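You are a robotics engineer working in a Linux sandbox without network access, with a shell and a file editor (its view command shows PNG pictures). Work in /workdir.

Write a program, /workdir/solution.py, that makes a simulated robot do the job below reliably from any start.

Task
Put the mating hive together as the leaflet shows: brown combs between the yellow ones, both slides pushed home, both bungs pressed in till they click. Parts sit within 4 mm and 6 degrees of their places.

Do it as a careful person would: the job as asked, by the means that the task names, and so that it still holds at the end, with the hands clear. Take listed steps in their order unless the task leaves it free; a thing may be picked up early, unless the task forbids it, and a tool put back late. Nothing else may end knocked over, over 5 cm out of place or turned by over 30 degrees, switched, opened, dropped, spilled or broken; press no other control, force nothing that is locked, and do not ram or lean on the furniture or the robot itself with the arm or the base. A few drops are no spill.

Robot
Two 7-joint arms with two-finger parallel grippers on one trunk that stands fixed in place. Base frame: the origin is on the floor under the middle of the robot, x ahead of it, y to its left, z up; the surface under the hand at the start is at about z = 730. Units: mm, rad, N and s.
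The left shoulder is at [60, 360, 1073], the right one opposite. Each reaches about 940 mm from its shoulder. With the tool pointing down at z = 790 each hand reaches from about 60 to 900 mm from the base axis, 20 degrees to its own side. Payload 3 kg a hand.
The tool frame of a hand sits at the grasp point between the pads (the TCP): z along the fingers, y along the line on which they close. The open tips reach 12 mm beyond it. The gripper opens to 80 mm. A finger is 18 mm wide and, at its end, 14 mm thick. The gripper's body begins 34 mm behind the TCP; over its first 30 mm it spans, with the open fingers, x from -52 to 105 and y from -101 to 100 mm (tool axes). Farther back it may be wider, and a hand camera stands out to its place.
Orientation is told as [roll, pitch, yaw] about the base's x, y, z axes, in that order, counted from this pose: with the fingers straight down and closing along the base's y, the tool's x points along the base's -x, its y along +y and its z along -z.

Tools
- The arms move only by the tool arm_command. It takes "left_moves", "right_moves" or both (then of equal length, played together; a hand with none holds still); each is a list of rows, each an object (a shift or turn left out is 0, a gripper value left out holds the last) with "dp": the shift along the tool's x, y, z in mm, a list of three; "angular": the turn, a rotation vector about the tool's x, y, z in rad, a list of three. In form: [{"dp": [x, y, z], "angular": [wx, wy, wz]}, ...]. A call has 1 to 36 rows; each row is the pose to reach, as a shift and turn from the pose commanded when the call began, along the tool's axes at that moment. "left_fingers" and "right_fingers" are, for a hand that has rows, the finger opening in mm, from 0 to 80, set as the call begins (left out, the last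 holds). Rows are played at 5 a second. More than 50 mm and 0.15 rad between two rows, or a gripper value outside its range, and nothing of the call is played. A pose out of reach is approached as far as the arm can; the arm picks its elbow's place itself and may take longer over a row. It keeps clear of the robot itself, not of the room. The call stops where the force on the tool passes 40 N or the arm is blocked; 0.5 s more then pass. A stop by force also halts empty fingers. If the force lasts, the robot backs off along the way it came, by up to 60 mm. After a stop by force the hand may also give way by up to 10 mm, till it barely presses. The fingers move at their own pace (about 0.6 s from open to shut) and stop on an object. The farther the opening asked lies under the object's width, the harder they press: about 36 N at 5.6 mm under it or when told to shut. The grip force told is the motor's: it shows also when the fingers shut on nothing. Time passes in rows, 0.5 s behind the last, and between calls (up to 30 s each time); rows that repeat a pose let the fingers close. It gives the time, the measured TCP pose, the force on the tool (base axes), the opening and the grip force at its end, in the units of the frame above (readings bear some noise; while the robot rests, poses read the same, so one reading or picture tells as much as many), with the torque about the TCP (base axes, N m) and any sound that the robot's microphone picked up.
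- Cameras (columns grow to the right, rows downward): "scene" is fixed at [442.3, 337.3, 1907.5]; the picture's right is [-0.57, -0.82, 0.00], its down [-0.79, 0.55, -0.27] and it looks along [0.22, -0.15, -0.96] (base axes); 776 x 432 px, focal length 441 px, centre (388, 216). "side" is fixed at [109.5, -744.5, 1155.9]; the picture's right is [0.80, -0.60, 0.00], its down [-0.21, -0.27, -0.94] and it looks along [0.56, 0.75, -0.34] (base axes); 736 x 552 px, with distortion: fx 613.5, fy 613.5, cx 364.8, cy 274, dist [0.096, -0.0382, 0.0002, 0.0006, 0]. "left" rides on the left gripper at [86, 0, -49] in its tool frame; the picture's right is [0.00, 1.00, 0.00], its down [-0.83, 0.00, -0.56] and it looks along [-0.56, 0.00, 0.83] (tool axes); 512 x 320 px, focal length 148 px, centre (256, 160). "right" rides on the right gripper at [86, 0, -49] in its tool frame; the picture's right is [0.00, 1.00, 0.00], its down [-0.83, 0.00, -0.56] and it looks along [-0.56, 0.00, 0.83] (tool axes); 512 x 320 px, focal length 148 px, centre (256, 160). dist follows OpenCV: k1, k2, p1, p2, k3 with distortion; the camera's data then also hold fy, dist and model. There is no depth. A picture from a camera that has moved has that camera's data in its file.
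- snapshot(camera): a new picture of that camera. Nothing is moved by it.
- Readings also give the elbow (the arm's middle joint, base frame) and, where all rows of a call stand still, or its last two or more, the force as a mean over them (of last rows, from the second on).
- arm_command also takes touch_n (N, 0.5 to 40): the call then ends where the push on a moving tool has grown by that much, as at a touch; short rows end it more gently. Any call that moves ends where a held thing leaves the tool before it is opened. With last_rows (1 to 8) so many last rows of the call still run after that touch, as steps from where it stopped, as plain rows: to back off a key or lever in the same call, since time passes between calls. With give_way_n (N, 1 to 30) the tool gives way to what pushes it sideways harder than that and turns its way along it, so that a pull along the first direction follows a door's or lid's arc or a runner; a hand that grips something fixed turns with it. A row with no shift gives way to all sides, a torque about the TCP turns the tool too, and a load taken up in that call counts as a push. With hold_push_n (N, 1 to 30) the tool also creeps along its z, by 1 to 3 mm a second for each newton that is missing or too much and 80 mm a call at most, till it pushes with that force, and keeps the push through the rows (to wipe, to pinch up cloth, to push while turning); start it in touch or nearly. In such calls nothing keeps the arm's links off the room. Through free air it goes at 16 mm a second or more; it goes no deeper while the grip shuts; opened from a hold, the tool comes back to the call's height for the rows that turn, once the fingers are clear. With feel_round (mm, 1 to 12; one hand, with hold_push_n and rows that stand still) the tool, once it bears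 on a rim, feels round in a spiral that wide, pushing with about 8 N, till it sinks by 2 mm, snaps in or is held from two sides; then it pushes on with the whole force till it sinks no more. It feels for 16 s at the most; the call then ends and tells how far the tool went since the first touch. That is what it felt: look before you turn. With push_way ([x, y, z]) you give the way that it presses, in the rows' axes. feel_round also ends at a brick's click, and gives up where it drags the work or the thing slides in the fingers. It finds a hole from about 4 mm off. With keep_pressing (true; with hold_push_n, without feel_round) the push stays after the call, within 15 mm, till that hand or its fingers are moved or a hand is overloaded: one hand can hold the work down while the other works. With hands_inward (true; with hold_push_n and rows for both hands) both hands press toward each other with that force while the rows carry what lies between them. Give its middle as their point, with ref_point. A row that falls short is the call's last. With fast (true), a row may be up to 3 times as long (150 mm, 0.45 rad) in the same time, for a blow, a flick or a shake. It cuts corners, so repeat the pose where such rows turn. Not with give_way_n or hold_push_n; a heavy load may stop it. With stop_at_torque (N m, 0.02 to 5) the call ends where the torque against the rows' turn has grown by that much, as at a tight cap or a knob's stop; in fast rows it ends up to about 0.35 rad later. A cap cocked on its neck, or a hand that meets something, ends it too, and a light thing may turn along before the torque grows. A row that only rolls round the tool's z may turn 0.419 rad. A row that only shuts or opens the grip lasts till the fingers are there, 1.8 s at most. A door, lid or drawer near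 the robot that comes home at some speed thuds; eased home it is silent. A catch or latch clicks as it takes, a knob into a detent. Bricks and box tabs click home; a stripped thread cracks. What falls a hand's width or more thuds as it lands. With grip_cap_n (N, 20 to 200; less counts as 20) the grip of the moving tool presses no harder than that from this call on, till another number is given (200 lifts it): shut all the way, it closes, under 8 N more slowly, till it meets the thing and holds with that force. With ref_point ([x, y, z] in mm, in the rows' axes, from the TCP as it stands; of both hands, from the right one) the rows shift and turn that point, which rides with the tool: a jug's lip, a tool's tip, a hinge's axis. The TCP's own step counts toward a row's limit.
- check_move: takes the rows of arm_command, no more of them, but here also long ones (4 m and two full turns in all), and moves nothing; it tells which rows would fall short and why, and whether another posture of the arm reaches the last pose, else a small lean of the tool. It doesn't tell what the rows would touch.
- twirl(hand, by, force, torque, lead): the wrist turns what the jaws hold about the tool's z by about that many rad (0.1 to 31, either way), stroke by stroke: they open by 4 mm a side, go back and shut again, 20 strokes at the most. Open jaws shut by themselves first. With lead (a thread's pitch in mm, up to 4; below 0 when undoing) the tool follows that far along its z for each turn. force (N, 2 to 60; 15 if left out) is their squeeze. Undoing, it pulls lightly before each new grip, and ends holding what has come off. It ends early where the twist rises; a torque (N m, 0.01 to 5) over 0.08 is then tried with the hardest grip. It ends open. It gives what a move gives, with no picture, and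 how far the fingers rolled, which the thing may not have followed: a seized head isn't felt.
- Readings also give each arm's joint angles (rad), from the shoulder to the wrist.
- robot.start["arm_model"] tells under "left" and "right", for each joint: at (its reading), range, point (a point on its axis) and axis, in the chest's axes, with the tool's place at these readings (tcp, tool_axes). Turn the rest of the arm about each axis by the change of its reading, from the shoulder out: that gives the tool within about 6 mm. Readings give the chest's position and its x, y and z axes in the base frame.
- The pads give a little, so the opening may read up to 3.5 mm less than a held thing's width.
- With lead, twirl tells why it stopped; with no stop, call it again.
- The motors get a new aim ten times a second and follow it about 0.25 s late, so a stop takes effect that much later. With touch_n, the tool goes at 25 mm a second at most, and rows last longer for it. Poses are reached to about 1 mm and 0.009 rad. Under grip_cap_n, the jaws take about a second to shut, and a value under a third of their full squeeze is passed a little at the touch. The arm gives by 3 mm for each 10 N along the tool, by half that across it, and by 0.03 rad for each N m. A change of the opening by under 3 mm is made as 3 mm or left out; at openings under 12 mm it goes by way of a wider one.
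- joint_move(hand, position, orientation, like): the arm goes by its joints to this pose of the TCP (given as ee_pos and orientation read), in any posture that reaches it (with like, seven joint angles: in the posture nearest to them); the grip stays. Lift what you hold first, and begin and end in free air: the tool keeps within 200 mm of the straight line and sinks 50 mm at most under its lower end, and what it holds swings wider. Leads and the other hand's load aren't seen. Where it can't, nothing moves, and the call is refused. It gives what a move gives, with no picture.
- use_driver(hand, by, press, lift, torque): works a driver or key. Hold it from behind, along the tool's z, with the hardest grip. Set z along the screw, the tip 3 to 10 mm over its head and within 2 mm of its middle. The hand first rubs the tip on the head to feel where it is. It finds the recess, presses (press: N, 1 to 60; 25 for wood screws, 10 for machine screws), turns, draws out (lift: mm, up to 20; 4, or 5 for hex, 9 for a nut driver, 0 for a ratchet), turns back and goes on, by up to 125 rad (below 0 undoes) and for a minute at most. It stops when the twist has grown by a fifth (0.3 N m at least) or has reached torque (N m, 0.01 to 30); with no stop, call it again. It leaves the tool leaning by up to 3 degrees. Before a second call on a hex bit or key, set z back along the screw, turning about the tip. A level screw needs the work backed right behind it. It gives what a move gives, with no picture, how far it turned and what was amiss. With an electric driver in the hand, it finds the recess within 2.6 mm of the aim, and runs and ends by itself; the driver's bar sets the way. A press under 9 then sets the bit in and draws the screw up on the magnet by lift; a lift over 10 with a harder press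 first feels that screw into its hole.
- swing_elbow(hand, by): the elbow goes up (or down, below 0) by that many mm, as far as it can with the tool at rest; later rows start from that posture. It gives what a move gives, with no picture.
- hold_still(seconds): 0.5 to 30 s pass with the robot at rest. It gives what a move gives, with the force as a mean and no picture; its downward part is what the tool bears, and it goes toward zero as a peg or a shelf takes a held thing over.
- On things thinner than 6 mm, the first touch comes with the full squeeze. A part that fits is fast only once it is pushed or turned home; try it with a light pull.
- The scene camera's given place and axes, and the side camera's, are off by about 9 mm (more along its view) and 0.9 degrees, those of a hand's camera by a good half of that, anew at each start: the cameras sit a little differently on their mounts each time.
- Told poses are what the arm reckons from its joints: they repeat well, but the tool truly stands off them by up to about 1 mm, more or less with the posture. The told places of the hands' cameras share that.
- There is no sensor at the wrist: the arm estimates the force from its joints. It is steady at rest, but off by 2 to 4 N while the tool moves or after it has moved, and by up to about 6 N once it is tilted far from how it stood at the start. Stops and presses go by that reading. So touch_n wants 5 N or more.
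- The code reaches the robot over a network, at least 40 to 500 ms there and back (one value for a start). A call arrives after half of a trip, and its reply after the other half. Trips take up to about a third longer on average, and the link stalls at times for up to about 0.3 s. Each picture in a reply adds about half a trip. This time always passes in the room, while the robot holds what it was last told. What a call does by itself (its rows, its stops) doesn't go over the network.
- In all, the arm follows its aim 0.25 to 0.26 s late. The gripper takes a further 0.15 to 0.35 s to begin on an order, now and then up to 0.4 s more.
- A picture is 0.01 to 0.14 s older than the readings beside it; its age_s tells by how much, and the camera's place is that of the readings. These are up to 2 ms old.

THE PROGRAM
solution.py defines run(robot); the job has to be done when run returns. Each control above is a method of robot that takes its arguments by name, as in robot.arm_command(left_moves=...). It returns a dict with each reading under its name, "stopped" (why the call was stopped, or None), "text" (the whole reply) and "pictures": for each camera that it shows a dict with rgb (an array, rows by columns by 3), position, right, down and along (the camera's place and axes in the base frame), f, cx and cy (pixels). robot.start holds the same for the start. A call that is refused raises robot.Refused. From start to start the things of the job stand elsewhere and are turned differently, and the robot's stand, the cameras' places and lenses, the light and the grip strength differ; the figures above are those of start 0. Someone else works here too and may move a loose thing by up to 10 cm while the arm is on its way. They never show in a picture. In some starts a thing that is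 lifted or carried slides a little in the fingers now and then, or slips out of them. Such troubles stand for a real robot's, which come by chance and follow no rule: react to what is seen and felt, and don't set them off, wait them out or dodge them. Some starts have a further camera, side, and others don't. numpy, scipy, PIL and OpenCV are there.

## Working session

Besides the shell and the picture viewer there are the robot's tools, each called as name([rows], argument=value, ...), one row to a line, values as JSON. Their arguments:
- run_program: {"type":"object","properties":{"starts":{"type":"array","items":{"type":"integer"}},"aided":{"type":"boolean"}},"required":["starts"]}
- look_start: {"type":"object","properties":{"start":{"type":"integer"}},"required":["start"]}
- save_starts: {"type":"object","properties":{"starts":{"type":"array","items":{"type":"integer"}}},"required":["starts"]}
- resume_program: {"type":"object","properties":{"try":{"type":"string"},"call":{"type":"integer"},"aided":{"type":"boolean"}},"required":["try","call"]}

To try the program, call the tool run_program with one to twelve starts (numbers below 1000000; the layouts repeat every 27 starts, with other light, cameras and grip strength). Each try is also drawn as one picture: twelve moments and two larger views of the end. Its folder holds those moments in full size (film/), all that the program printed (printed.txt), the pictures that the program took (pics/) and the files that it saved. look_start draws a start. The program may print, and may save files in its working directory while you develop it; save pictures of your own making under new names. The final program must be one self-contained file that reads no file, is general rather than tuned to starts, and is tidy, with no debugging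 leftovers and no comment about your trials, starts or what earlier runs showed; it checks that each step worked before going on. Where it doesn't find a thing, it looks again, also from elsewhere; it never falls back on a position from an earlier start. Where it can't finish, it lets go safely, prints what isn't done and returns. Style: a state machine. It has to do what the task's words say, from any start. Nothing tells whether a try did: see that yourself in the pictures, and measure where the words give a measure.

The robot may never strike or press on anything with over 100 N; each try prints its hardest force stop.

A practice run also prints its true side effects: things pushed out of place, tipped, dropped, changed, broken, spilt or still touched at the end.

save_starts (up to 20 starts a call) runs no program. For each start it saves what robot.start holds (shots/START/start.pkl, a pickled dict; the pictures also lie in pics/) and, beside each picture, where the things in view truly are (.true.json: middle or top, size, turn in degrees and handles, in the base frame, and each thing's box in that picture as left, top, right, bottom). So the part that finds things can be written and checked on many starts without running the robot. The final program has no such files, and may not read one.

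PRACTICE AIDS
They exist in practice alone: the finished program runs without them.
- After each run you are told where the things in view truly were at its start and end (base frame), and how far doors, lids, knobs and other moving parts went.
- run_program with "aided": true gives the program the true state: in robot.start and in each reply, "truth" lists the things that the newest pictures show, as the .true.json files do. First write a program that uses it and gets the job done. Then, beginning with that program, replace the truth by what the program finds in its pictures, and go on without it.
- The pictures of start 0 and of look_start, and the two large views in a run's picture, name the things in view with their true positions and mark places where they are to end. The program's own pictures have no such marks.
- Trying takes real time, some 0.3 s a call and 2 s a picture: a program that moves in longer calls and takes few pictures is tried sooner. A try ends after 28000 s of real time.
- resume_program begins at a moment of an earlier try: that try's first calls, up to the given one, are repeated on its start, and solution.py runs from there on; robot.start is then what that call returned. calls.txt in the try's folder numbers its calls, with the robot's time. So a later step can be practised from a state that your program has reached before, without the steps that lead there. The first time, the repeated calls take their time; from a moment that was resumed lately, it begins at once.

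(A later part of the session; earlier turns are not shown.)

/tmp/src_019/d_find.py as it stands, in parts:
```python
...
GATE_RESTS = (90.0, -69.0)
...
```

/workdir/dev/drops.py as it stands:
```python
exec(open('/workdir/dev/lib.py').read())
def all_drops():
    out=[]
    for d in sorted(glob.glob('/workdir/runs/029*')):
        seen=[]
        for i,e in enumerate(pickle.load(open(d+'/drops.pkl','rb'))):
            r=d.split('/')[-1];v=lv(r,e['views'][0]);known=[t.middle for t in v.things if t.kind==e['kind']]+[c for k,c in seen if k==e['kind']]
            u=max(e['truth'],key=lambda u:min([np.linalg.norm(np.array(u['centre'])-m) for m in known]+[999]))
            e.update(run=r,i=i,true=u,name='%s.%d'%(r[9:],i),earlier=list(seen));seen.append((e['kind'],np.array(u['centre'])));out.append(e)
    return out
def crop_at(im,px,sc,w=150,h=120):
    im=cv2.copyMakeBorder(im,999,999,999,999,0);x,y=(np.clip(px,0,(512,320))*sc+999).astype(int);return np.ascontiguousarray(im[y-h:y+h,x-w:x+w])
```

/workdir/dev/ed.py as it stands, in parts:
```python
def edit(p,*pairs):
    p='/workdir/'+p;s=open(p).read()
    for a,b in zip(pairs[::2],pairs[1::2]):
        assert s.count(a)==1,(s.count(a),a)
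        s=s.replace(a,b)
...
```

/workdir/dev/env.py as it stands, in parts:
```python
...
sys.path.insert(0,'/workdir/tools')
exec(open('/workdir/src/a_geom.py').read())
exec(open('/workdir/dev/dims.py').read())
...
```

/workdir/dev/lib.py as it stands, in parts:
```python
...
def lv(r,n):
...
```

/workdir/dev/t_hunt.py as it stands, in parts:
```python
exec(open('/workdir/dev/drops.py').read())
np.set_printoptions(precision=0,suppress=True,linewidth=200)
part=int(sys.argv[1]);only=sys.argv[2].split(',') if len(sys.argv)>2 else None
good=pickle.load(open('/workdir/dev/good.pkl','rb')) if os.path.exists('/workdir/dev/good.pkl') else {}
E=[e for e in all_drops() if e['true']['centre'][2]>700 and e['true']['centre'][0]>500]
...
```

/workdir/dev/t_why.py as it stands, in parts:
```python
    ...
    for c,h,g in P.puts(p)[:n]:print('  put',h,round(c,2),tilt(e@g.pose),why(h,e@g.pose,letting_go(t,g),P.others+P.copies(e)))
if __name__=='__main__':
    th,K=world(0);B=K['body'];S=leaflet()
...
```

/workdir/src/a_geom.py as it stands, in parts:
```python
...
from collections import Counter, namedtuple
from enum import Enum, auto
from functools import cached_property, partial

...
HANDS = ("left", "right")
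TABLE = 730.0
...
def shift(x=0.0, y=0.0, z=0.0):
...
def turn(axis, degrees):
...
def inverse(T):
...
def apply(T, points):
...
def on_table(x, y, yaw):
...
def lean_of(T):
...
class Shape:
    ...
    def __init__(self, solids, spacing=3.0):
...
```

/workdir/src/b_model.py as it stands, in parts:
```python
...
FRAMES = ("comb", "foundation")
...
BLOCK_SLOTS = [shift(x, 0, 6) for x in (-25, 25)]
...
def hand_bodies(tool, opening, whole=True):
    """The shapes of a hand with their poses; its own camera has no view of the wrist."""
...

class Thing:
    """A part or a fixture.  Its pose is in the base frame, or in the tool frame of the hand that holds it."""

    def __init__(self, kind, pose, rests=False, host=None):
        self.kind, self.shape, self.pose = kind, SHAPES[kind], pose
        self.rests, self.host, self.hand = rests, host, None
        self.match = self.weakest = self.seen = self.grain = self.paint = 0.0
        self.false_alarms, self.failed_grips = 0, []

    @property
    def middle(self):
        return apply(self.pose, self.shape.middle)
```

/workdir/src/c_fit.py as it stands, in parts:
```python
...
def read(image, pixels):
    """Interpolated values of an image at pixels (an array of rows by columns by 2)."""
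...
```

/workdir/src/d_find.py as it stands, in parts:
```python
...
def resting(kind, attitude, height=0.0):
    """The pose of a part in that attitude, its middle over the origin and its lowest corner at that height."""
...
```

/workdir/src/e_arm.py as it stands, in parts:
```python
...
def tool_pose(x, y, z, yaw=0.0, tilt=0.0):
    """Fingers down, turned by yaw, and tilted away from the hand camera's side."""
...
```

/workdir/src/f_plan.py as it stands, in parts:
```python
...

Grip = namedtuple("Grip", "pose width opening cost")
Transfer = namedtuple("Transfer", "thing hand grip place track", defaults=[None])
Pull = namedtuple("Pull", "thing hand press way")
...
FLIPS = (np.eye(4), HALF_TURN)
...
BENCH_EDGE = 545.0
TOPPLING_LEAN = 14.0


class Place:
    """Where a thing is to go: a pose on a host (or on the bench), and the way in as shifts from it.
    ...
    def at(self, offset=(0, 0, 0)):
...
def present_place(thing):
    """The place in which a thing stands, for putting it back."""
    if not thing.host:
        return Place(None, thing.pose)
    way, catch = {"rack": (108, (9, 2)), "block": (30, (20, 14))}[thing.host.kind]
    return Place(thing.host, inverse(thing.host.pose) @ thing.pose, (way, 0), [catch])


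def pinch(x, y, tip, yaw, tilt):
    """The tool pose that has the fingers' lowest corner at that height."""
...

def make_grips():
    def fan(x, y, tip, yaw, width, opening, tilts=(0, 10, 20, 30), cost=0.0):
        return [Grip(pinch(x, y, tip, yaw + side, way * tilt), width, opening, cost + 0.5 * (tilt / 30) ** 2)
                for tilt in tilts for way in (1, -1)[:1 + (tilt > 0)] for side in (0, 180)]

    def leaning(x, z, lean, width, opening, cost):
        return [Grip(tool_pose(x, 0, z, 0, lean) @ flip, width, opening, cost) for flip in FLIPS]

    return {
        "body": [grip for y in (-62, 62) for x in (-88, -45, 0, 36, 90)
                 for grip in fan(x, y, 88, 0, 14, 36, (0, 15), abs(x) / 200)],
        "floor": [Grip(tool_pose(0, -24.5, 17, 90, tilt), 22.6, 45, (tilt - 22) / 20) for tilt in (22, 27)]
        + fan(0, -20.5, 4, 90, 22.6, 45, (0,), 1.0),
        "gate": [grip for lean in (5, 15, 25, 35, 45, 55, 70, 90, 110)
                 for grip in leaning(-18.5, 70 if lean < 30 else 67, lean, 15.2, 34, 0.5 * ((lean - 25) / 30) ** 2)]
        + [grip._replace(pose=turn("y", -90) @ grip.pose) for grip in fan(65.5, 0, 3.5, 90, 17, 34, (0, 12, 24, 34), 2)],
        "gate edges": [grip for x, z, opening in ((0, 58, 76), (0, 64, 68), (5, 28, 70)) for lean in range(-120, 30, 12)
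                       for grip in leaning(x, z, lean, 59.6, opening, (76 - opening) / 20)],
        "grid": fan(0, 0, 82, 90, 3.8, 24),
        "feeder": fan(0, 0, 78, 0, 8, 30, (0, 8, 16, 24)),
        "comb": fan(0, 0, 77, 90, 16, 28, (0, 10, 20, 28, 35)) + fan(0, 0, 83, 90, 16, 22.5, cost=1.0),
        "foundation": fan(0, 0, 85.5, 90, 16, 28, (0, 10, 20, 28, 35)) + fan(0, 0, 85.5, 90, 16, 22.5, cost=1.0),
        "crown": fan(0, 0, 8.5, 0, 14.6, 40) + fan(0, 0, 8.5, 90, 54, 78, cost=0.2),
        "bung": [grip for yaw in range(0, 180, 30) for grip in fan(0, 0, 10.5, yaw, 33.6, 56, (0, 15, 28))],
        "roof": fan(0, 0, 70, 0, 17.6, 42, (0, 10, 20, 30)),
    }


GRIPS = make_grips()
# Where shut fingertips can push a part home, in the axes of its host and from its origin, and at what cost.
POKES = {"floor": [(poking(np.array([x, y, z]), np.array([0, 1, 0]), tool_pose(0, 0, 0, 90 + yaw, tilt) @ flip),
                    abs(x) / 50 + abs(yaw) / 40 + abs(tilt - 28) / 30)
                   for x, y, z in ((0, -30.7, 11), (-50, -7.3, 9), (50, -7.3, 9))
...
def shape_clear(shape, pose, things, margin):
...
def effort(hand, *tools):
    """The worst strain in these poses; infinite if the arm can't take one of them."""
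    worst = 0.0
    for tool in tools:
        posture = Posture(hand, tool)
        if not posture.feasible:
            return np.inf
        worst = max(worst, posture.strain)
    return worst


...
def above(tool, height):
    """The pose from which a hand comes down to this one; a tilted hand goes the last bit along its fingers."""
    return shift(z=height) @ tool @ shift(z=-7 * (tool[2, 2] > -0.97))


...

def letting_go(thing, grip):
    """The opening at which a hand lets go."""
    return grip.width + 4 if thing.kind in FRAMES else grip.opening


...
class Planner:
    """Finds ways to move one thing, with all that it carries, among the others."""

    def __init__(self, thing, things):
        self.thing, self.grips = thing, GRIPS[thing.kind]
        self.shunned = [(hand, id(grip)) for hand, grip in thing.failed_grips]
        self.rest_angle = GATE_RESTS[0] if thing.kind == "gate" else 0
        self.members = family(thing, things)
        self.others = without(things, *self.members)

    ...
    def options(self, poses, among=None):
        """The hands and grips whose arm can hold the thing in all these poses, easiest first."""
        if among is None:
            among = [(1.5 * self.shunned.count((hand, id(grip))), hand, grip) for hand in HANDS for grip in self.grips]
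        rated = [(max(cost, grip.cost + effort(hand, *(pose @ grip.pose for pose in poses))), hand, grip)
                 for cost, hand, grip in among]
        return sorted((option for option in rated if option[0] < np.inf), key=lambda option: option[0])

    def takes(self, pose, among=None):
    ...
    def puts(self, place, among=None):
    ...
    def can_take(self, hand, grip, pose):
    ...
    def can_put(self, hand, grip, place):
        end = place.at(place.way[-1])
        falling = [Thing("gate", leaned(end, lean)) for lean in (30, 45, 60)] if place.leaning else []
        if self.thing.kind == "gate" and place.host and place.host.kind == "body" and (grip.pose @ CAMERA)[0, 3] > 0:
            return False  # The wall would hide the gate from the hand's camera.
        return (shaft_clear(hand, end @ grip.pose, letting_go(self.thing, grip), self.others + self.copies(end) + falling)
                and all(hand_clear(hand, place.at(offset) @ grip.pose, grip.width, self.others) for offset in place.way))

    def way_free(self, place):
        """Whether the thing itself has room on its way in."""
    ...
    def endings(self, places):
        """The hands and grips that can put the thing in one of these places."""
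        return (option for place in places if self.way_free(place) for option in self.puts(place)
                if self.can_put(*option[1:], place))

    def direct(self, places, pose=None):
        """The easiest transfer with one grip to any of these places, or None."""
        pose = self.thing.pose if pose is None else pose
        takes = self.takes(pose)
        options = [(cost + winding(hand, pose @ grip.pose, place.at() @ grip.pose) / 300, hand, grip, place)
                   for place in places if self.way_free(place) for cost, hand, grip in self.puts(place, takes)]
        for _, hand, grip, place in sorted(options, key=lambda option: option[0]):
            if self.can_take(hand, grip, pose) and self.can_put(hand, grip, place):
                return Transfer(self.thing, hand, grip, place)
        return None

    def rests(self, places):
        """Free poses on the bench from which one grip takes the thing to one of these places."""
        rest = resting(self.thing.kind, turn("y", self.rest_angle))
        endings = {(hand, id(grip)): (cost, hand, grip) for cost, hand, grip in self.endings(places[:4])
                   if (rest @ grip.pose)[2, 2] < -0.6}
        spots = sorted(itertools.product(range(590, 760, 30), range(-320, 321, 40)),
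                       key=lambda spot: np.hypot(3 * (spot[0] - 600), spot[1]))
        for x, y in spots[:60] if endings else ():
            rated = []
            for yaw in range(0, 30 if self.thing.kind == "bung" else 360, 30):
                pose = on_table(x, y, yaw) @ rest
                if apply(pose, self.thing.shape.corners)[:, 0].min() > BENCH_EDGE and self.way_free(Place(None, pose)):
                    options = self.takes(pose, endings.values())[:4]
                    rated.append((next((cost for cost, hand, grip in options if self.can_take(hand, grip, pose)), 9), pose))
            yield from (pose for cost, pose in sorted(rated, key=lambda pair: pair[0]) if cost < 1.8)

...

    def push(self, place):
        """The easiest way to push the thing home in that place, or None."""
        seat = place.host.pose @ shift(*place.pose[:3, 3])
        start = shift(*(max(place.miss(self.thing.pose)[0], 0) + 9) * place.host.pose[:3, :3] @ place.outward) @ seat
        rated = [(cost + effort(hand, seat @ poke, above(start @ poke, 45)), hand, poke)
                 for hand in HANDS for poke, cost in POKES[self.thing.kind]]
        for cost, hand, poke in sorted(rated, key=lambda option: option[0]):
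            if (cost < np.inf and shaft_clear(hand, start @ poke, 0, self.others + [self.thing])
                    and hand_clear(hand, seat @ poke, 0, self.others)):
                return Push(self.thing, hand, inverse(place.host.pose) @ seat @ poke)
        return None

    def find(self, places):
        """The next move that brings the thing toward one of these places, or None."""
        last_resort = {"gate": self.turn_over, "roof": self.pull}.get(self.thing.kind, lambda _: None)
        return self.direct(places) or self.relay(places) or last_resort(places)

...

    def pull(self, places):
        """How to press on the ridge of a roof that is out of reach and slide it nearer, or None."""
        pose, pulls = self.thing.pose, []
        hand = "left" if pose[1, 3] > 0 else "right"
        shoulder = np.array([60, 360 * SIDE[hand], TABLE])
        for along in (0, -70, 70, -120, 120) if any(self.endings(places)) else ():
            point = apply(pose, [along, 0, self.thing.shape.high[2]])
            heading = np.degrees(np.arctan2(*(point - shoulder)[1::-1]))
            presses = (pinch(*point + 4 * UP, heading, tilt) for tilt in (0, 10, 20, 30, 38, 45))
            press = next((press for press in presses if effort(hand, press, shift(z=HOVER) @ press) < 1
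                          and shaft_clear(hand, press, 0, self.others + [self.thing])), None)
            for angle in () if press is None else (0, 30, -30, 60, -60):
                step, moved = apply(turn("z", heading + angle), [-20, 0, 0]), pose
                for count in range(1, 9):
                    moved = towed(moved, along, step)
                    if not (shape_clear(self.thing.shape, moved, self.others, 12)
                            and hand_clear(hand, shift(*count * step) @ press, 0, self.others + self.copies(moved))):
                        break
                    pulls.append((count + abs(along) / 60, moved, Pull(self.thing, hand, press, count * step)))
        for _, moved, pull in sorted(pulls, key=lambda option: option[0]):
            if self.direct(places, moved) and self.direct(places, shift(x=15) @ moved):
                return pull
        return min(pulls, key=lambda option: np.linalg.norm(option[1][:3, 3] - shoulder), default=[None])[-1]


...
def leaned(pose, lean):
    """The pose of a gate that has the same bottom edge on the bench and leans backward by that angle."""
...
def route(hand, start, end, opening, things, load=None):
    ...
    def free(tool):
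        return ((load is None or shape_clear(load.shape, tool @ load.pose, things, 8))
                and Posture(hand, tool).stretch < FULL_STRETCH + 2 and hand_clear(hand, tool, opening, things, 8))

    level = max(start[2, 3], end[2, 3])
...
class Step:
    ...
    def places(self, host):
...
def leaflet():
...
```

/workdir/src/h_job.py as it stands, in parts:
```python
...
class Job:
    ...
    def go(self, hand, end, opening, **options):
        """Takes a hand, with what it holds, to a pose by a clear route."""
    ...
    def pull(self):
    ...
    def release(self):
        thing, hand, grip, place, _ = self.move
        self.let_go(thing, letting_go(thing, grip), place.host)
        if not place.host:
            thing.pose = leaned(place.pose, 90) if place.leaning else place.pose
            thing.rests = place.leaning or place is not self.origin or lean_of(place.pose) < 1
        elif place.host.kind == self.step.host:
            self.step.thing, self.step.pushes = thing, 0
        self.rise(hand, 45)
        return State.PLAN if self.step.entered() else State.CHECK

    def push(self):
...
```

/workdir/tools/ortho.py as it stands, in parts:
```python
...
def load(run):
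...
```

View /workdir/v/a.png

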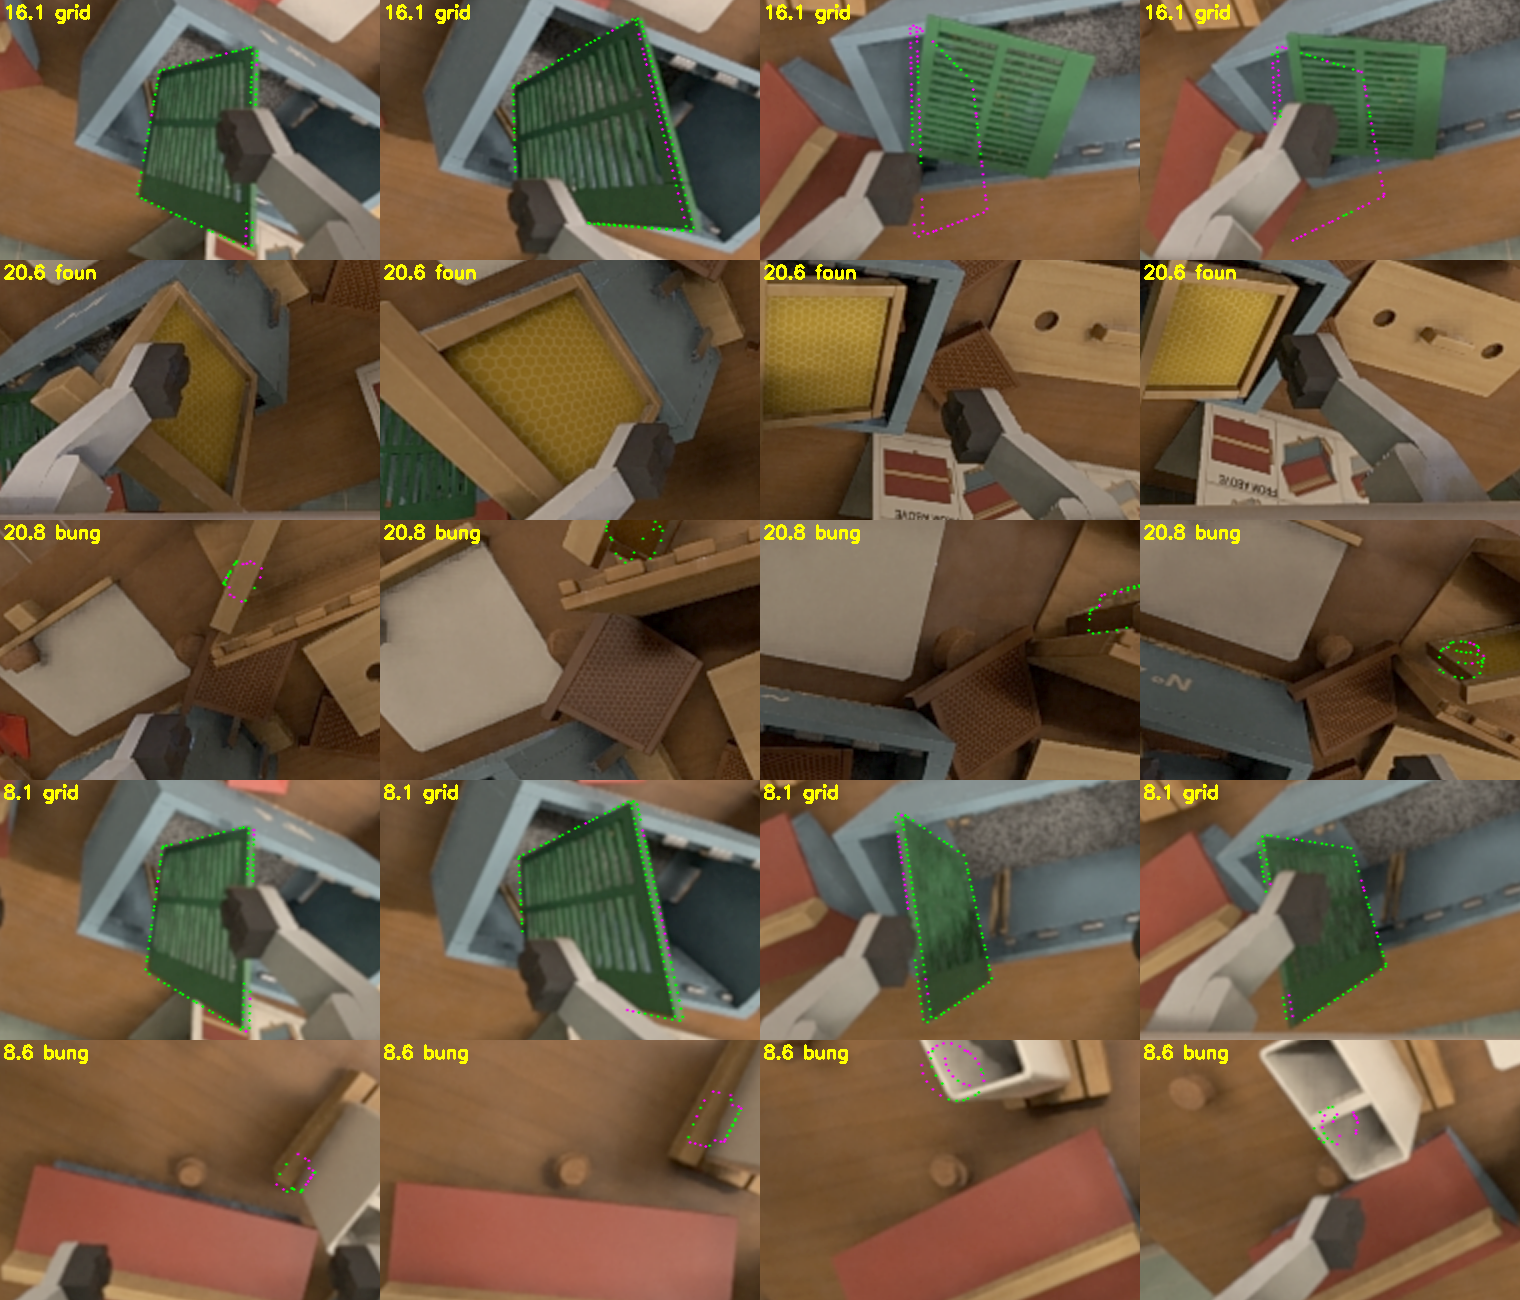

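```bash
cd /workdir && cat > /tmp/e8.py <<'EOF'
exec(open('/workdir/dev/ed.py').read())
edit('src/a_geom.py','from enum import Enum, auto\nfrom functools import cached_property, partial','from dataclasses import dataclass, replace\nfrom enum import Enum, auto\nfrom functools import cached_property, lru_cache, partial')
edit('src/b_model.py','''class Thing:''','''HAND_CORNERS = np.vstack([apply(pose, shape.corners) for shape, pose in hand_bodies(np.eye(4), 0)])


class Thing:''')
edit('src/f_plan.py',
'''Grip = namedtuple("Grip", "pose width opening cost")
''','''@dataclass(eq=False)
class Grip:
    """The tool's pose in a thing's frame, the thing's width there, and how wide the fingers come to it."""
    pose: np.ndarray
    width: float
    opening: float
    cost: float


''',
'''def make_grips():
    def fan(x, y, tip, yaw, width, opening, tilts=(0, 10, 20, 30), cost=0.0):
        return [Grip(pinch(x, y, tip, yaw + side, way * tilt), width, opening, cost + 0.5 * (tilt / 30) ** 2)
                for tilt in tilts for way in (1, -1)[:1 + (tilt > 0)] for side in (0, 180)]

    def leaning(x, z, lean, width, opening, cost):
        return [Grip(tool_pose(x, 0, z, 0, lean) @ flip, width, opening, cost) for flip in FLIPS]

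    return {
''','''def fan(x, y, tip, yaw, width, opening, tilts=(0, 10, 20, 30), cost=0.0):
    """Grips from above, with the hand tilted either way."""
    return [Grip(pinch(x, y, tip, yaw + side, way * tilt), width, opening, cost + 0.5 * (tilt / 30) ** 2)
            for tilt in tilts for way in (1, -1)[:1 + (tilt > 0)] for side in (0, 180)]


def slanted(x, z, lean, width, opening, cost=0.0, turned=np.eye(4)):
    """The two grips that close along y, with the hand leaning by that angle."""
    return [Grip(turned @ tool_pose(x, 0, z, 0, lean) @ flip, width, opening, cost) for flip in FLIPS]


def round_rim(half, height, width, opening, inset=8):
    """Grips on the two faces of a plate, all round its rim."""
    grips = []
    for y, z in set(itertools.product((-1, 0, 1), repeat=2)) - {(0, 0)}:
        depth, spread = (inset, 60) if y and z else (inset - 4, 30)
        anchor = shift(0, y * (half - depth), height / 2 + z * (height / 2 - depth)) @ turn("x", np.degrees(np.arctan2(-y, z)))
        for lean in range(-spread, spread + 1, 15):
            grips += slanted(0, 0, lean, width, opening, abs(lean) / 100, anchor @ turn("z", 90))
    return grips


def by_lugs():
    """Grips on a lug of a frame that lies flat."""
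    return [grip for end in (-1, 1) for face in (-1, 1) for lean, out, up in ((20, 64.5, 7.6), (30, 65.5, 8.2), (40, 66.2, 8.3))
            for grip in slanted(0, 0, end * face * lean, 10, 26, lean / 60,
                                shift(face * up, end * out, 87) @ turn("y", 90 * face) @ turn("z", -90))]


GRIPS = {
''',
'''        "body": [grip for y in (-62, 62) for x in (-88, -45, 0, 36, 90)
                 for grip in fan(x, y, 88, 0, 14, 36, (0, 15), abs(x) / 200)],
        "floor": [Grip(tool_pose(0, -24.5, 17, 90, tilt), 22.6, 45, (tilt - 22) / 20) for tilt in (22, 27)]
        + fan(0, -20.5, 4, 90, 22.6, 45, (0,), 1.0),
        "gate": [grip for lean in (5, 15, 25, 35, 45, 55, 70, 90, 110)
                 for grip in leaning(-18.5, 70 if lean < 30 else 67, lean, 15.2, 34, 0.5 * ((lean - 25) / 30) ** 2)]
        + [grip._replace(pose=turn("y", -90) @ grip.pose) for grip in fan(65.5, 0, 3.5, 90, 17, 34, (0, 12, 24, 34), 2)],
        "gate edges": [grip for x, z, opening in ((0, 58, 76), (0, 64, 68), (5, 28, 70)) for lean in range(-120, 30, 12)
                       for grip in leaning(x, z, lean, 59.6, opening, (76 - opening) / 20)],
        "grid": fan(0, 0, 82, 90, 3.8, 24),
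        "feeder": fan(0, 0, 78, 0, 8, 30, (0, 8, 16, 24)),
        "comb": fan(0, 0, 77, 90, 16, 28, (0, 10, 20, 28, 35)) + fan(0, 0, 83, 90, 16, 22.5, cost=1.0),
        "foundation": fan(0, 0, 85.5, 90, 16, 28, (0, 10, 20, 28, 35)) + fan(0, 0, 85.5, 90, 16, 22.5, cost=1.0),
        "crown": fan(0, 0, 8.5, 0, 14.6, 40) + fan(0, 0, 8.5, 90, 54, 78, cost=0.2),
        "bung": [grip for yaw in range(0, 180, 30) for grip in fan(0, 0, 10.5, yaw, 33.6, 56, (0, 15, 28))],
        "roof": fan(0, 0, 70, 0, 17.6, 42, (0, 10, 20, 30)),
    }


GRIPS = make_grips()
''','''    "body": [grip for y in (-62, 62) for x in (-88, -45, 0, 36, 90) for grip in fan(x, y, 88, 0, 14, 36, (0, 15), abs(x) / 200)],
    "floor": [Grip(tool_pose(0, -24.5, 17, 90, tilt), 22.6, 45, (tilt - 22) / 20) for tilt in (22, 27)]
    + fan(0, -20.5, 4, 90, 22.6, 45, (0,), 1.0),
    "gate": [grip for lean in (5, 15, 25, 35, 45, 55, 70, 90, 110)
             for grip in slanted(-18.5, 70 if lean < 30 else 67, lean, 15.2, 34, 0.5 * ((lean - 25) / 30) ** 2)]
    + [replace(grip, pose=turn("y", -90) @ grip.pose) for grip in fan(65.5, 0, 3.5, 90, 17, 34, (0, 12, 24, 34), 2)],
    "grid": fan(0, 0, 82, 90, 3.8, 24),
    "feeder": fan(0, 0, 78, 0, 8, 30, (0, 8, 16, 24)),
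    "comb": fan(0, 0, 77, 90, 16, 28, (0, 10, 20, 28, 35)) + fan(0, 0, 83, 90, 16, 22.5, cost=1.0),
    "foundation": fan(0, 0, 85.5, 90, 16, 28, (0, 10, 20, 28, 35)) + fan(0, 0, 85.5, 90, 16, 22.5, cost=1.0),
    "crown": fan(0, 0, 8.5, 0, 14.6, 40) + fan(0, 0, 8.5, 90, 54, 78, cost=0.2),
    "bung": [grip for yaw in range(0, 180, 30) for grip in fan(0, 0, 10.5, yaw, 33.6, 56, (0, 15, 28))],
    "roof": fan(0, 0, 70, 0, 17.6, 42, (0, 10, 20, 30)),
}
# For a part that has fallen over: further grips, and the attitudes in which it can rest halfway to upright.
RESCUES = {
    "gate": ([grip for x, z, opening in ((0, 58, 76), (0, 64, 68), (5, 28, 70)) for lean in range(-132, 130, 12)
              for grip in slanted(x, z, lean, 59.6, opening, (76 - opening) / 20)]
             + [replace(grip, cost=grip.cost + 1) for grip in round_rim(29.8, 74, 4, 26)], [turn("y", GATE_RESTS[1])]),
    "grid": (round_rim(54, 104, 3.8, 26, 10), [turn("x", 90), turn("x", -90)]),
    "feeder": (round_rim(51, 98.4, 46.2, 68, 12) + [grip for way in (-1, 1) for lean in (36, 42, 50)
                                                    for grip in slanted(way * 3, 92, way * lean, 8, 28)],
               [turn("x", 90), turn("x", -90)]),
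    "bung": ([grip for yaw in range(0, 360, 30) for lean in (38, 48, 60, 75, 122, 135, 145)
              for grip in slanted(0, 0, lean, 33.6, 56, 0, shift(z=16 if lean < 90 else 7) @ turn("z", yaw)
                                  @ turn("y", -lean) @ shift(z=3) @ turn("y", lean))], [turn("y", 90)]),
    **dict.fromkeys(FRAMES, (round_rim(50, 92, 15.4, 32) + by_lugs(), [turn("x", 82.4), turn("x", -82.4)])),
}
''',
'''    worst = 0.0
    for tool in tools:
''','''    if any(tool[2, 2] > -0.3 or (HAND_CORNERS @ tool[2, :3]).min() + tool[2, 3] < TABLE for tool in tools):
        return np.inf
    worst = 0.0
    for tool in tools:
''',
'''    return shift(z=height) @ tool @ shift(z=-7 * (tool[2, 2] > -0.97))
''','''    steep = tool[2, 2] > -0.75 or abs(tool[2, 1]) > 0.15
    return shift(z=height) @ tool @ shift(z=-20 if steep else -7 * (tool[2, 2] > -0.97))
''',
'''def letting_go(thing, grip):
    """The opening at which a hand lets go."""
    return grip.width + 4 if thing.kind in FRAMES else grip.opening
''','''def letting_go(thing, grip, place):
    """The opening at which a hand lets go."""
    return grip.width + 4 if thing.kind in FRAMES and place.host else grip.opening
''',
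'letting_go(self.thing, grip)','letting_go(self.thing, grip, place)',
'''    def __init__(self, thing, things):
        self.thing, self.grips = thing, GRIPS[thing.kind]
        self.shunned = [(hand, id(grip)) for hand, grip in thing.failed_grips]
        self.rest_angle = GATE_RESTS[0] if thing.kind == "gate" else 0
        self.members''','''    def __init__(self, thing, things, fallen=False):
        upright = turn("y", GATE_RESTS[0] if thing.kind == "gate" else 0)
        self.thing, (self.grips, self.attitudes) = thing, RESCUES[thing.kind] if fallen else (GRIPS[thing.kind], [upright])
        self.members''',
'''            among = [(1.5 * self.shunned.count((hand, id(grip))), hand, grip) for hand in HANDS for grip in self.grips]
''','''            among = [(1.5 * self.thing.failed_grips.count((hand, grip)), hand, grip) for hand in HANDS for grip in self.grips]
''',
'''        return (option for place in places if self.way_free(place) for option in self.puts(place)
                if self.can_put(*option[1:], place))
''','''        found = set()
        for place in filter(self.way_free, places):
            for cost, hand, grip in self.puts(place):
                if (hand, grip) not in found and self.can_put(hand, grip, place):
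                    found.add((hand, grip))
                    yield cost, hand, grip
''',
'''        takes = self.takes(pose)
        options''','''        takes, can_take = self.takes(pose), lru_cache(None)(partial(self.can_take, pose=pose))
        options''',
'''            if self.can_take(hand, grip, pose) and self.can_put(hand, grip, place):
''','''            if can_take(hand, grip) and self.can_put(hand, grip, place):
''')
s=open('/workdir/src/f_plan.py').read()
a=s.index('    def rests(self, places):');b=s.index('    def push(self, place):')
s=s[:a]+'''    def spots(self):
        """Groups of places in which the thing could be set down, the handiest first."""
        rests = [resting(self.thing.kind, attitude) for attitude in self.attitudes]
        if self.thing.kind == "grid":
            return ([Place(block, slot @ flip @ rest, *SLOT_WAYS["block"]) for rest in rests for flip in FLIPS]
                    for block in self.others if block.kind == "block" for slot in BLOCK_SLOTS)
        spots = sorted(itertools.product(range(590, 760, 30), range(-320, 321, 40)),
                       key=lambda spot: np.hypot(3 * (spot[0] - 600), spot[1]))
        return ([Place(None, on_table(x, y, yaw) @ rest) for rest in rests for yaw in range(0, 360, 30)] for x, y in spots[:60])

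    def rests(self, places):
        """Free places from which one grip takes the thing to one of these."""
        endings = list(self.endings(places[:12]))
        for group in self.spots() if endings else ():
            rated = []
            for place in group:
                pose = place.at()
                if place.host or apply(pose, self.thing.shape.corners)[:, 0].min() > BENCH_EDGE and self.way_free(place):
                    options = self.takes(pose, endings)[:4]
                    rated.append((next((cost for cost, hand, grip in options if self.can_take(hand, grip, pose)), 9), place))
            yield from (place for cost, place in sorted(rated, key=lambda pair: pair[0]) if cost < 1.8)

    def relay(self, places):
        """A transfer to a place from which the thing can be taken on, or None."""
        beginnings = list(self.beginnings())
        for place in itertools.islice(self.rests(places), 60 if beginnings else 0):
            for _, hand, grip in self.puts(place, beginnings)[:6]:
                if self.can_put(hand, grip, place):
                    return Transfer(self.thing, hand, grip, place)
        return None

'''+s[b:]
a=s.index('        last_resort = {');b=s.index('    def pull(self, places):')
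s=s[:a]+'''        last_resort = self.rescue if self.thing.kind in RESCUES else self.pull
        return self.direct(places) or self.relay(places) or last_resort(places)

    def rescue(self, places):
        """A move toward setting the thing up again when the usual grips don't serve as it lies, or None."""
        rescuer = Planner(self.thing, self.others + self.members, fallen=True)
        rests = list(itertools.islice(self.rests(places), 36 * any(rescuer.beginnings())))
        if self.thing.kind == "gate":  # It can also be stood on its foot, and left to tip onto its back.
            rests = [place for rest in rests for place in (rest, Place(None, leaned(rest.pose, TOPPLING_LEAN), leaning=True))]
        return rescuer.direct(rests) or rescuer.relay(rests)

'''+s[b:]
open('/workdir/src/f_plan.py','w').write(s)
edit('src/f_plan.py','if any(self.endings(places)) else ():','if self.thing.kind == "roof" and any(self.endings(places)) else ():',
'''    way, catch = {"rack": (108, (9, 2)), "block": (30, (20, 14))}[thing.host.kind]
    return Place(thing.host, inverse(thing.host.pose) @ thing.pose, (way, 0), [catch])
''','''    return Place(thing.host, inverse(thing.host.pose) @ thing.pose, *SLOT_WAYS[thing.host.kind])
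''','TOPPLING_LEAN = 14.0\n','TOPPLING_LEAN = 14.0\nSLOT_WAYS = {"rack": ((108, 0), [(9, 2)]), "block": ((30, 0), [(20, 14)])}\n',
'''        return ((load is None or shape_clear(load.shape, tool @ load.pose, things, 8))
''','''        return ((load is None or shape_clear(load.shape, tool @ load.pose, things, 8)
                 and apply(tool @ load.pose, load.shape.corners)[:, 2].min() > TABLE + 5)
''')
edit('src/h_job.py','letting_go(thing, grip)','letting_go(thing, grip, place)')
EOF
python /tmp/e8.py; cat dev/t_plan.py; cat > dev/t_resc.py <<'EOF'
# offline: plan the way back from each dropped pose
exec(open('/workdir/dev/drops.py').read())
np.set_printoptions(precision=0,suppress=True,linewidth=200)
good=pickle.load(open('/workdir/dev/good.pkl','rb'));part=int(sys.argv[1]);only=sys.argv[2].split(',') if len(sys.argv)>2 else None
def chain(t,things,places):
    out=[]
    for _ in range(5):
        m=Planner(t,things).find(places)
        if m is None: return out+['NONE(%d)'%(len(list(Planner(t,things,True).beginnings())) if t.kind in RESCUES else -1)]
        out.append('%s w%.0f t%.0f>%.0f l%.0f'%(m.hand[0],m.grip.width,180-lean_of(t.pose@m.grip.pose),180-lean_of(m.place.at()@m.grip.pose),lean_of(m.place.at())))
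        if m.place in places: return out+['DONE']
        t.pose=leaned(m.place.pose,90) if m.place.leaning else m.place.at();t.host=m.place.host
    return out+['LOOP']
if __name__=='__main__':
  for n,e in enumerate([e for e in all_drops() if e['name'] in good and (not only or e['kind'] in only or e['name'] in only)]):
    if n%2!=part: continue
    things=[t for t in lv(e['run'],e['views'][0]).things if t.kind!='floor'];t=Thing(e['kind'],good[e['name']]);things.append(t)
    if t.kind=='bung': t.pose=min((t.pose@turn('z',a) for a in range(0,180,2)),key=lambda p:abs(p[2,1]))
    step=next(s for s in leaflet() if s.kind==t.kind);host=next(u for u in things if u.kind==step.host)
    t0=time.time();c=chain(t,things,step.places(host))
    print(e['name'].ljust(5),e['kind'][:5].ljust(5),np.array(e['true']['centre']),e['true']['tilt'],'%.0fs'%(time.time()-t0),' | '.join(c),flush=True)
EOF
sed 's/t_hunt/t_resc/g' dev/th > dev/tr; chmod +x dev/tr; time dev/tr
```

```text
exec(open('/workdir/dev/lib.py').read())
def tilt(T): return round(np.degrees(np.arccos(min(-T[2,2],1)))*np.sign(-T[2,0]+1e-9))
def world(s):
    th=truth(s);K={t.kind:t for t in th}
    for t in th:
        if t.kind in('comb','foundation'):t.host=K['rack']
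        elif t.kind=='grid' or (t.kind=='gate' and lean_of(t.pose)<6):t.host=K['block']
        elif t.kind!='gate':t.pose[2,3]=TABLE
        elif lean_of(t.pose)>60:t.pose[2,3]+=TABLE-apply(t.pose,t.shape.corners)[:,2].min()
    if os.path.exists('/workdir/dev/leaf.pkl'):
        L=pickle.load(open('/workdir/dev/leaf.pkl','rb'))[s];th.append(Thing('leaflet',L if 890<L[0,3]<1010 and s!=23 else on_table(950,400,-90)))
    return th,K
def simulate(s,noise=0):
    th,K=world(s);out=[];t0=time.time();B=K['body'];slow=0
    J=Job.__new__(Job);J.bench=Bench();J.bench.things=th;J.steps=leaflet();put=J.bench.relocate;J.step=J.steps[0];J.arms=type('A',(),dict(reply=dict(clock=0)));state=State.CHOOSE
    for k in range(70):
        if state is State.CHOOSE:J.step=J.next_step()
        st=J.step
        if st is None:break
        t1=time.time()
        try:state=J.plan()
        except Trouble:
            out.append('FAIL-'+st.kind);break
        slow=max(slow,time.time()-t1)
        if state is State.CHOOSE:continue
        tr=J.move;t=tr.thing;state=State.PLAN
        if isinstance(tr,Push):
            T=t.host.pose@tr.poke;ef=effort(tr.hand,T)
            (t.kind=='floor' or ef>.5) and out.append('P%s%d%s'%(tr.hand[0],tilt(T),'' if ef<.5 else '~%.1f'%ef));t.pose=st.place().at();st.done=True;state=State.CHOOSE
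        elif isinstance(tr,Pull):
            al=apply(inverse(t.pose),tr.press[:3,3])[0];[setattr(t,'pose',towed(t.pose,al,tr.way/8)) for _ in range(8)];out.append('pull%d@%d(%d,%d)'%(tilt(tr.press),al,*tr.way[:2]))
        elif tr.track:
            out.append('B[%s]%s(%d,%d,%d)'%(st.kind[:2],tr.hand[0],*tr.place.pose[:2,3],yaw_of(tr.place.pose)));put(B,tr.place.pose)
        elif tr.place.leaning:out.append('flip%s'%tr.hand[0]);t.pose=leaned(tr.place.pose,90);t.host=None
        elif not tr.place.host:out.append('relay[%s]%s(%d,%d)'%(t.kind[:2],tr.hand[0],*tr.place.pose[:2,3]));t.pose=tr.place.pose;t.host=None
        else:
            a=t.pose@tr.grip.pose;b=tr.place.at(tr.place.way[0])@tr.grip.pose;e=tr.place.at(tr.place.way[-1])@tr.grip.pose
            r=route(tr.hand,a,b,tr.grip.width,without(th,t),Thing(t.kind,inverse(tr.grip.pose)));ef=effort(tr.hand,a,b,e)
            (st.kind in('gate','roof') or ef>.5 or not r) and out.append('%s%s%d%s%s'%(st.kind[:2],tr.hand[0].upper(),tilt(e),'' if ef<.5 else '~%.1f'%ef,'' if r else 'NOROUTE'))
            put(t,tr.place.at(tr.place.way[-1] if t.kind=='floor' else 0*UP));t.host=tr.place.host;st.thing=t;st.done=t.kind not in POKES;state=State.CHOOSE
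    print(s,' '.join(out),'%ds/%d'%(time.time()-t0,slow),flush=True)
if len(sys.argv)>1:
    for s in eval(sys.argv[1]):simulate(s)
4.6   bung  [ 788. -129.  874.] 0 0s r w34 t16>15 l0 | DONE
4.7   bung  [665. -73. 741.] 0 0s r w34 t18>15 l0 | DONE
8.7   bung  [ 590. -490.  747.] 93 3s NONE(4)
4.3   comb  [651. 374. 801.] 8 0s l w16 t20>20 l0 | DONE
4.4   comb  [622. 190. 747.] 82 3s NONE(3)
4.5   comb  [652. 453. 801.] 0 0s NONE(0)
8.3   comb  [790.  22. 799.] 83 0s NONE(0)
8.4   comb  [599. 157. 845.] 41 0s r w16 t25>20 l0 | DONE
8.5   comb  [765. 304. 747.] 89 3s NONE(1)
4.2   feede [ 641. -250.  779.] 0 0s r w8 t16>16 l0 | DONE
8.2   feede [ 655. -294.  805.] 0 0s r w8 t8>8 l0 | DONE
4.0   gate  [819. 112. 753.] 68 0s NONE(0)
8.0   gate  [700. -53. 736.] 72 0s NONE(0)
4.1   grid  [ 735. -212.  784.] 90 1s NONE(11)
8.1   grid  [795. -85. 868.] 46 0s l w4 t15>60 l0 | r w4 t10>10 l0 | DONE
20.7  bung  [581. -22. 751.] 93 2s NONE(4)
24.4  bung  [ 535. -161.  741.] 0 0s l w34 t2>0 l0 | DONE
24.5  bung  [613.  47. 758.] 0 0s l w34 t2>0 l0 | DONE
16.3  comb  [784.  24. 857.] 35 2s l w15 t10>45 l0 | l w16 t10>10 l0 | DONE
16.5  comb  [766. 297. 746.] 90 3s NONE(3)
19.3  comb  [683. 170. 776.] 0 0s l w16 t10>10 l0 | DONE
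19.4  comb  [652. 200. 783.] 19 0s NONE(0)
19.5  comb  [610. 360. 846.] 100 3s l w10 t37>60 l82 | r w15 t37>45 l0 | l w16 t10>10 l0 | DONE
20.2  comb  [784.  57. 803.] 82 4s l w15 t8>8 l82 | r w15 t22>60 l0 | l w16 t10>10 l0 | DONE
20.3  comb  [694. 189. 785.] 81 0s l w16 t54>28 l0 | DONE
20.4  comb  [868. 228. 743.] 97 0s NONE(0)
24.2  comb  [592. 202. 800.] 1 0s NONE(0)
24.3  comb  [594. 286. 845.] 40 0s l w16 t24>20 l0 | DONE
19.2  feede [793. -69. 799.] 89 0s NONE(0)
16.6  found [816. 238. 755.] 97 0s NONE(0)
19.6  found [803.  16. 860.] 36 1s l w15 t11>45 l0 | r w16 t10>10 l0 | DONE
20.5  found [605. 269. 784.] 3 0s l w16 t28>28 l0 | DONE
16.0  gate  [702. -42. 746.] 91 1s NONE(0)
19.0  gate  [804.  54. 761.] 90 0s NONE(0)
20.0  gate  [ 618. -199.  743.] 90 0s l w15 t35>55 l0 | DONE
24.0  gate  [ 656. -145.  737.] 64 1s l w60 t27>50 l14 | l w15 t45>45 l0 | DONE
16.1  grid  [783. -85. 868.] 41 0s r w4 t5>45 l0 | r w4 t0>0 l0 | DONE
20.1  grid  [788. -78. 868.] 46 0s l w4 t17>60 l0 | r w4 t10>10 l0 | DONE
24.1  grid  [821. -15. 751.] 90 0s NONE(0)
real	0m18.691s
user	0m31.350s
sys	0m0.143s
```

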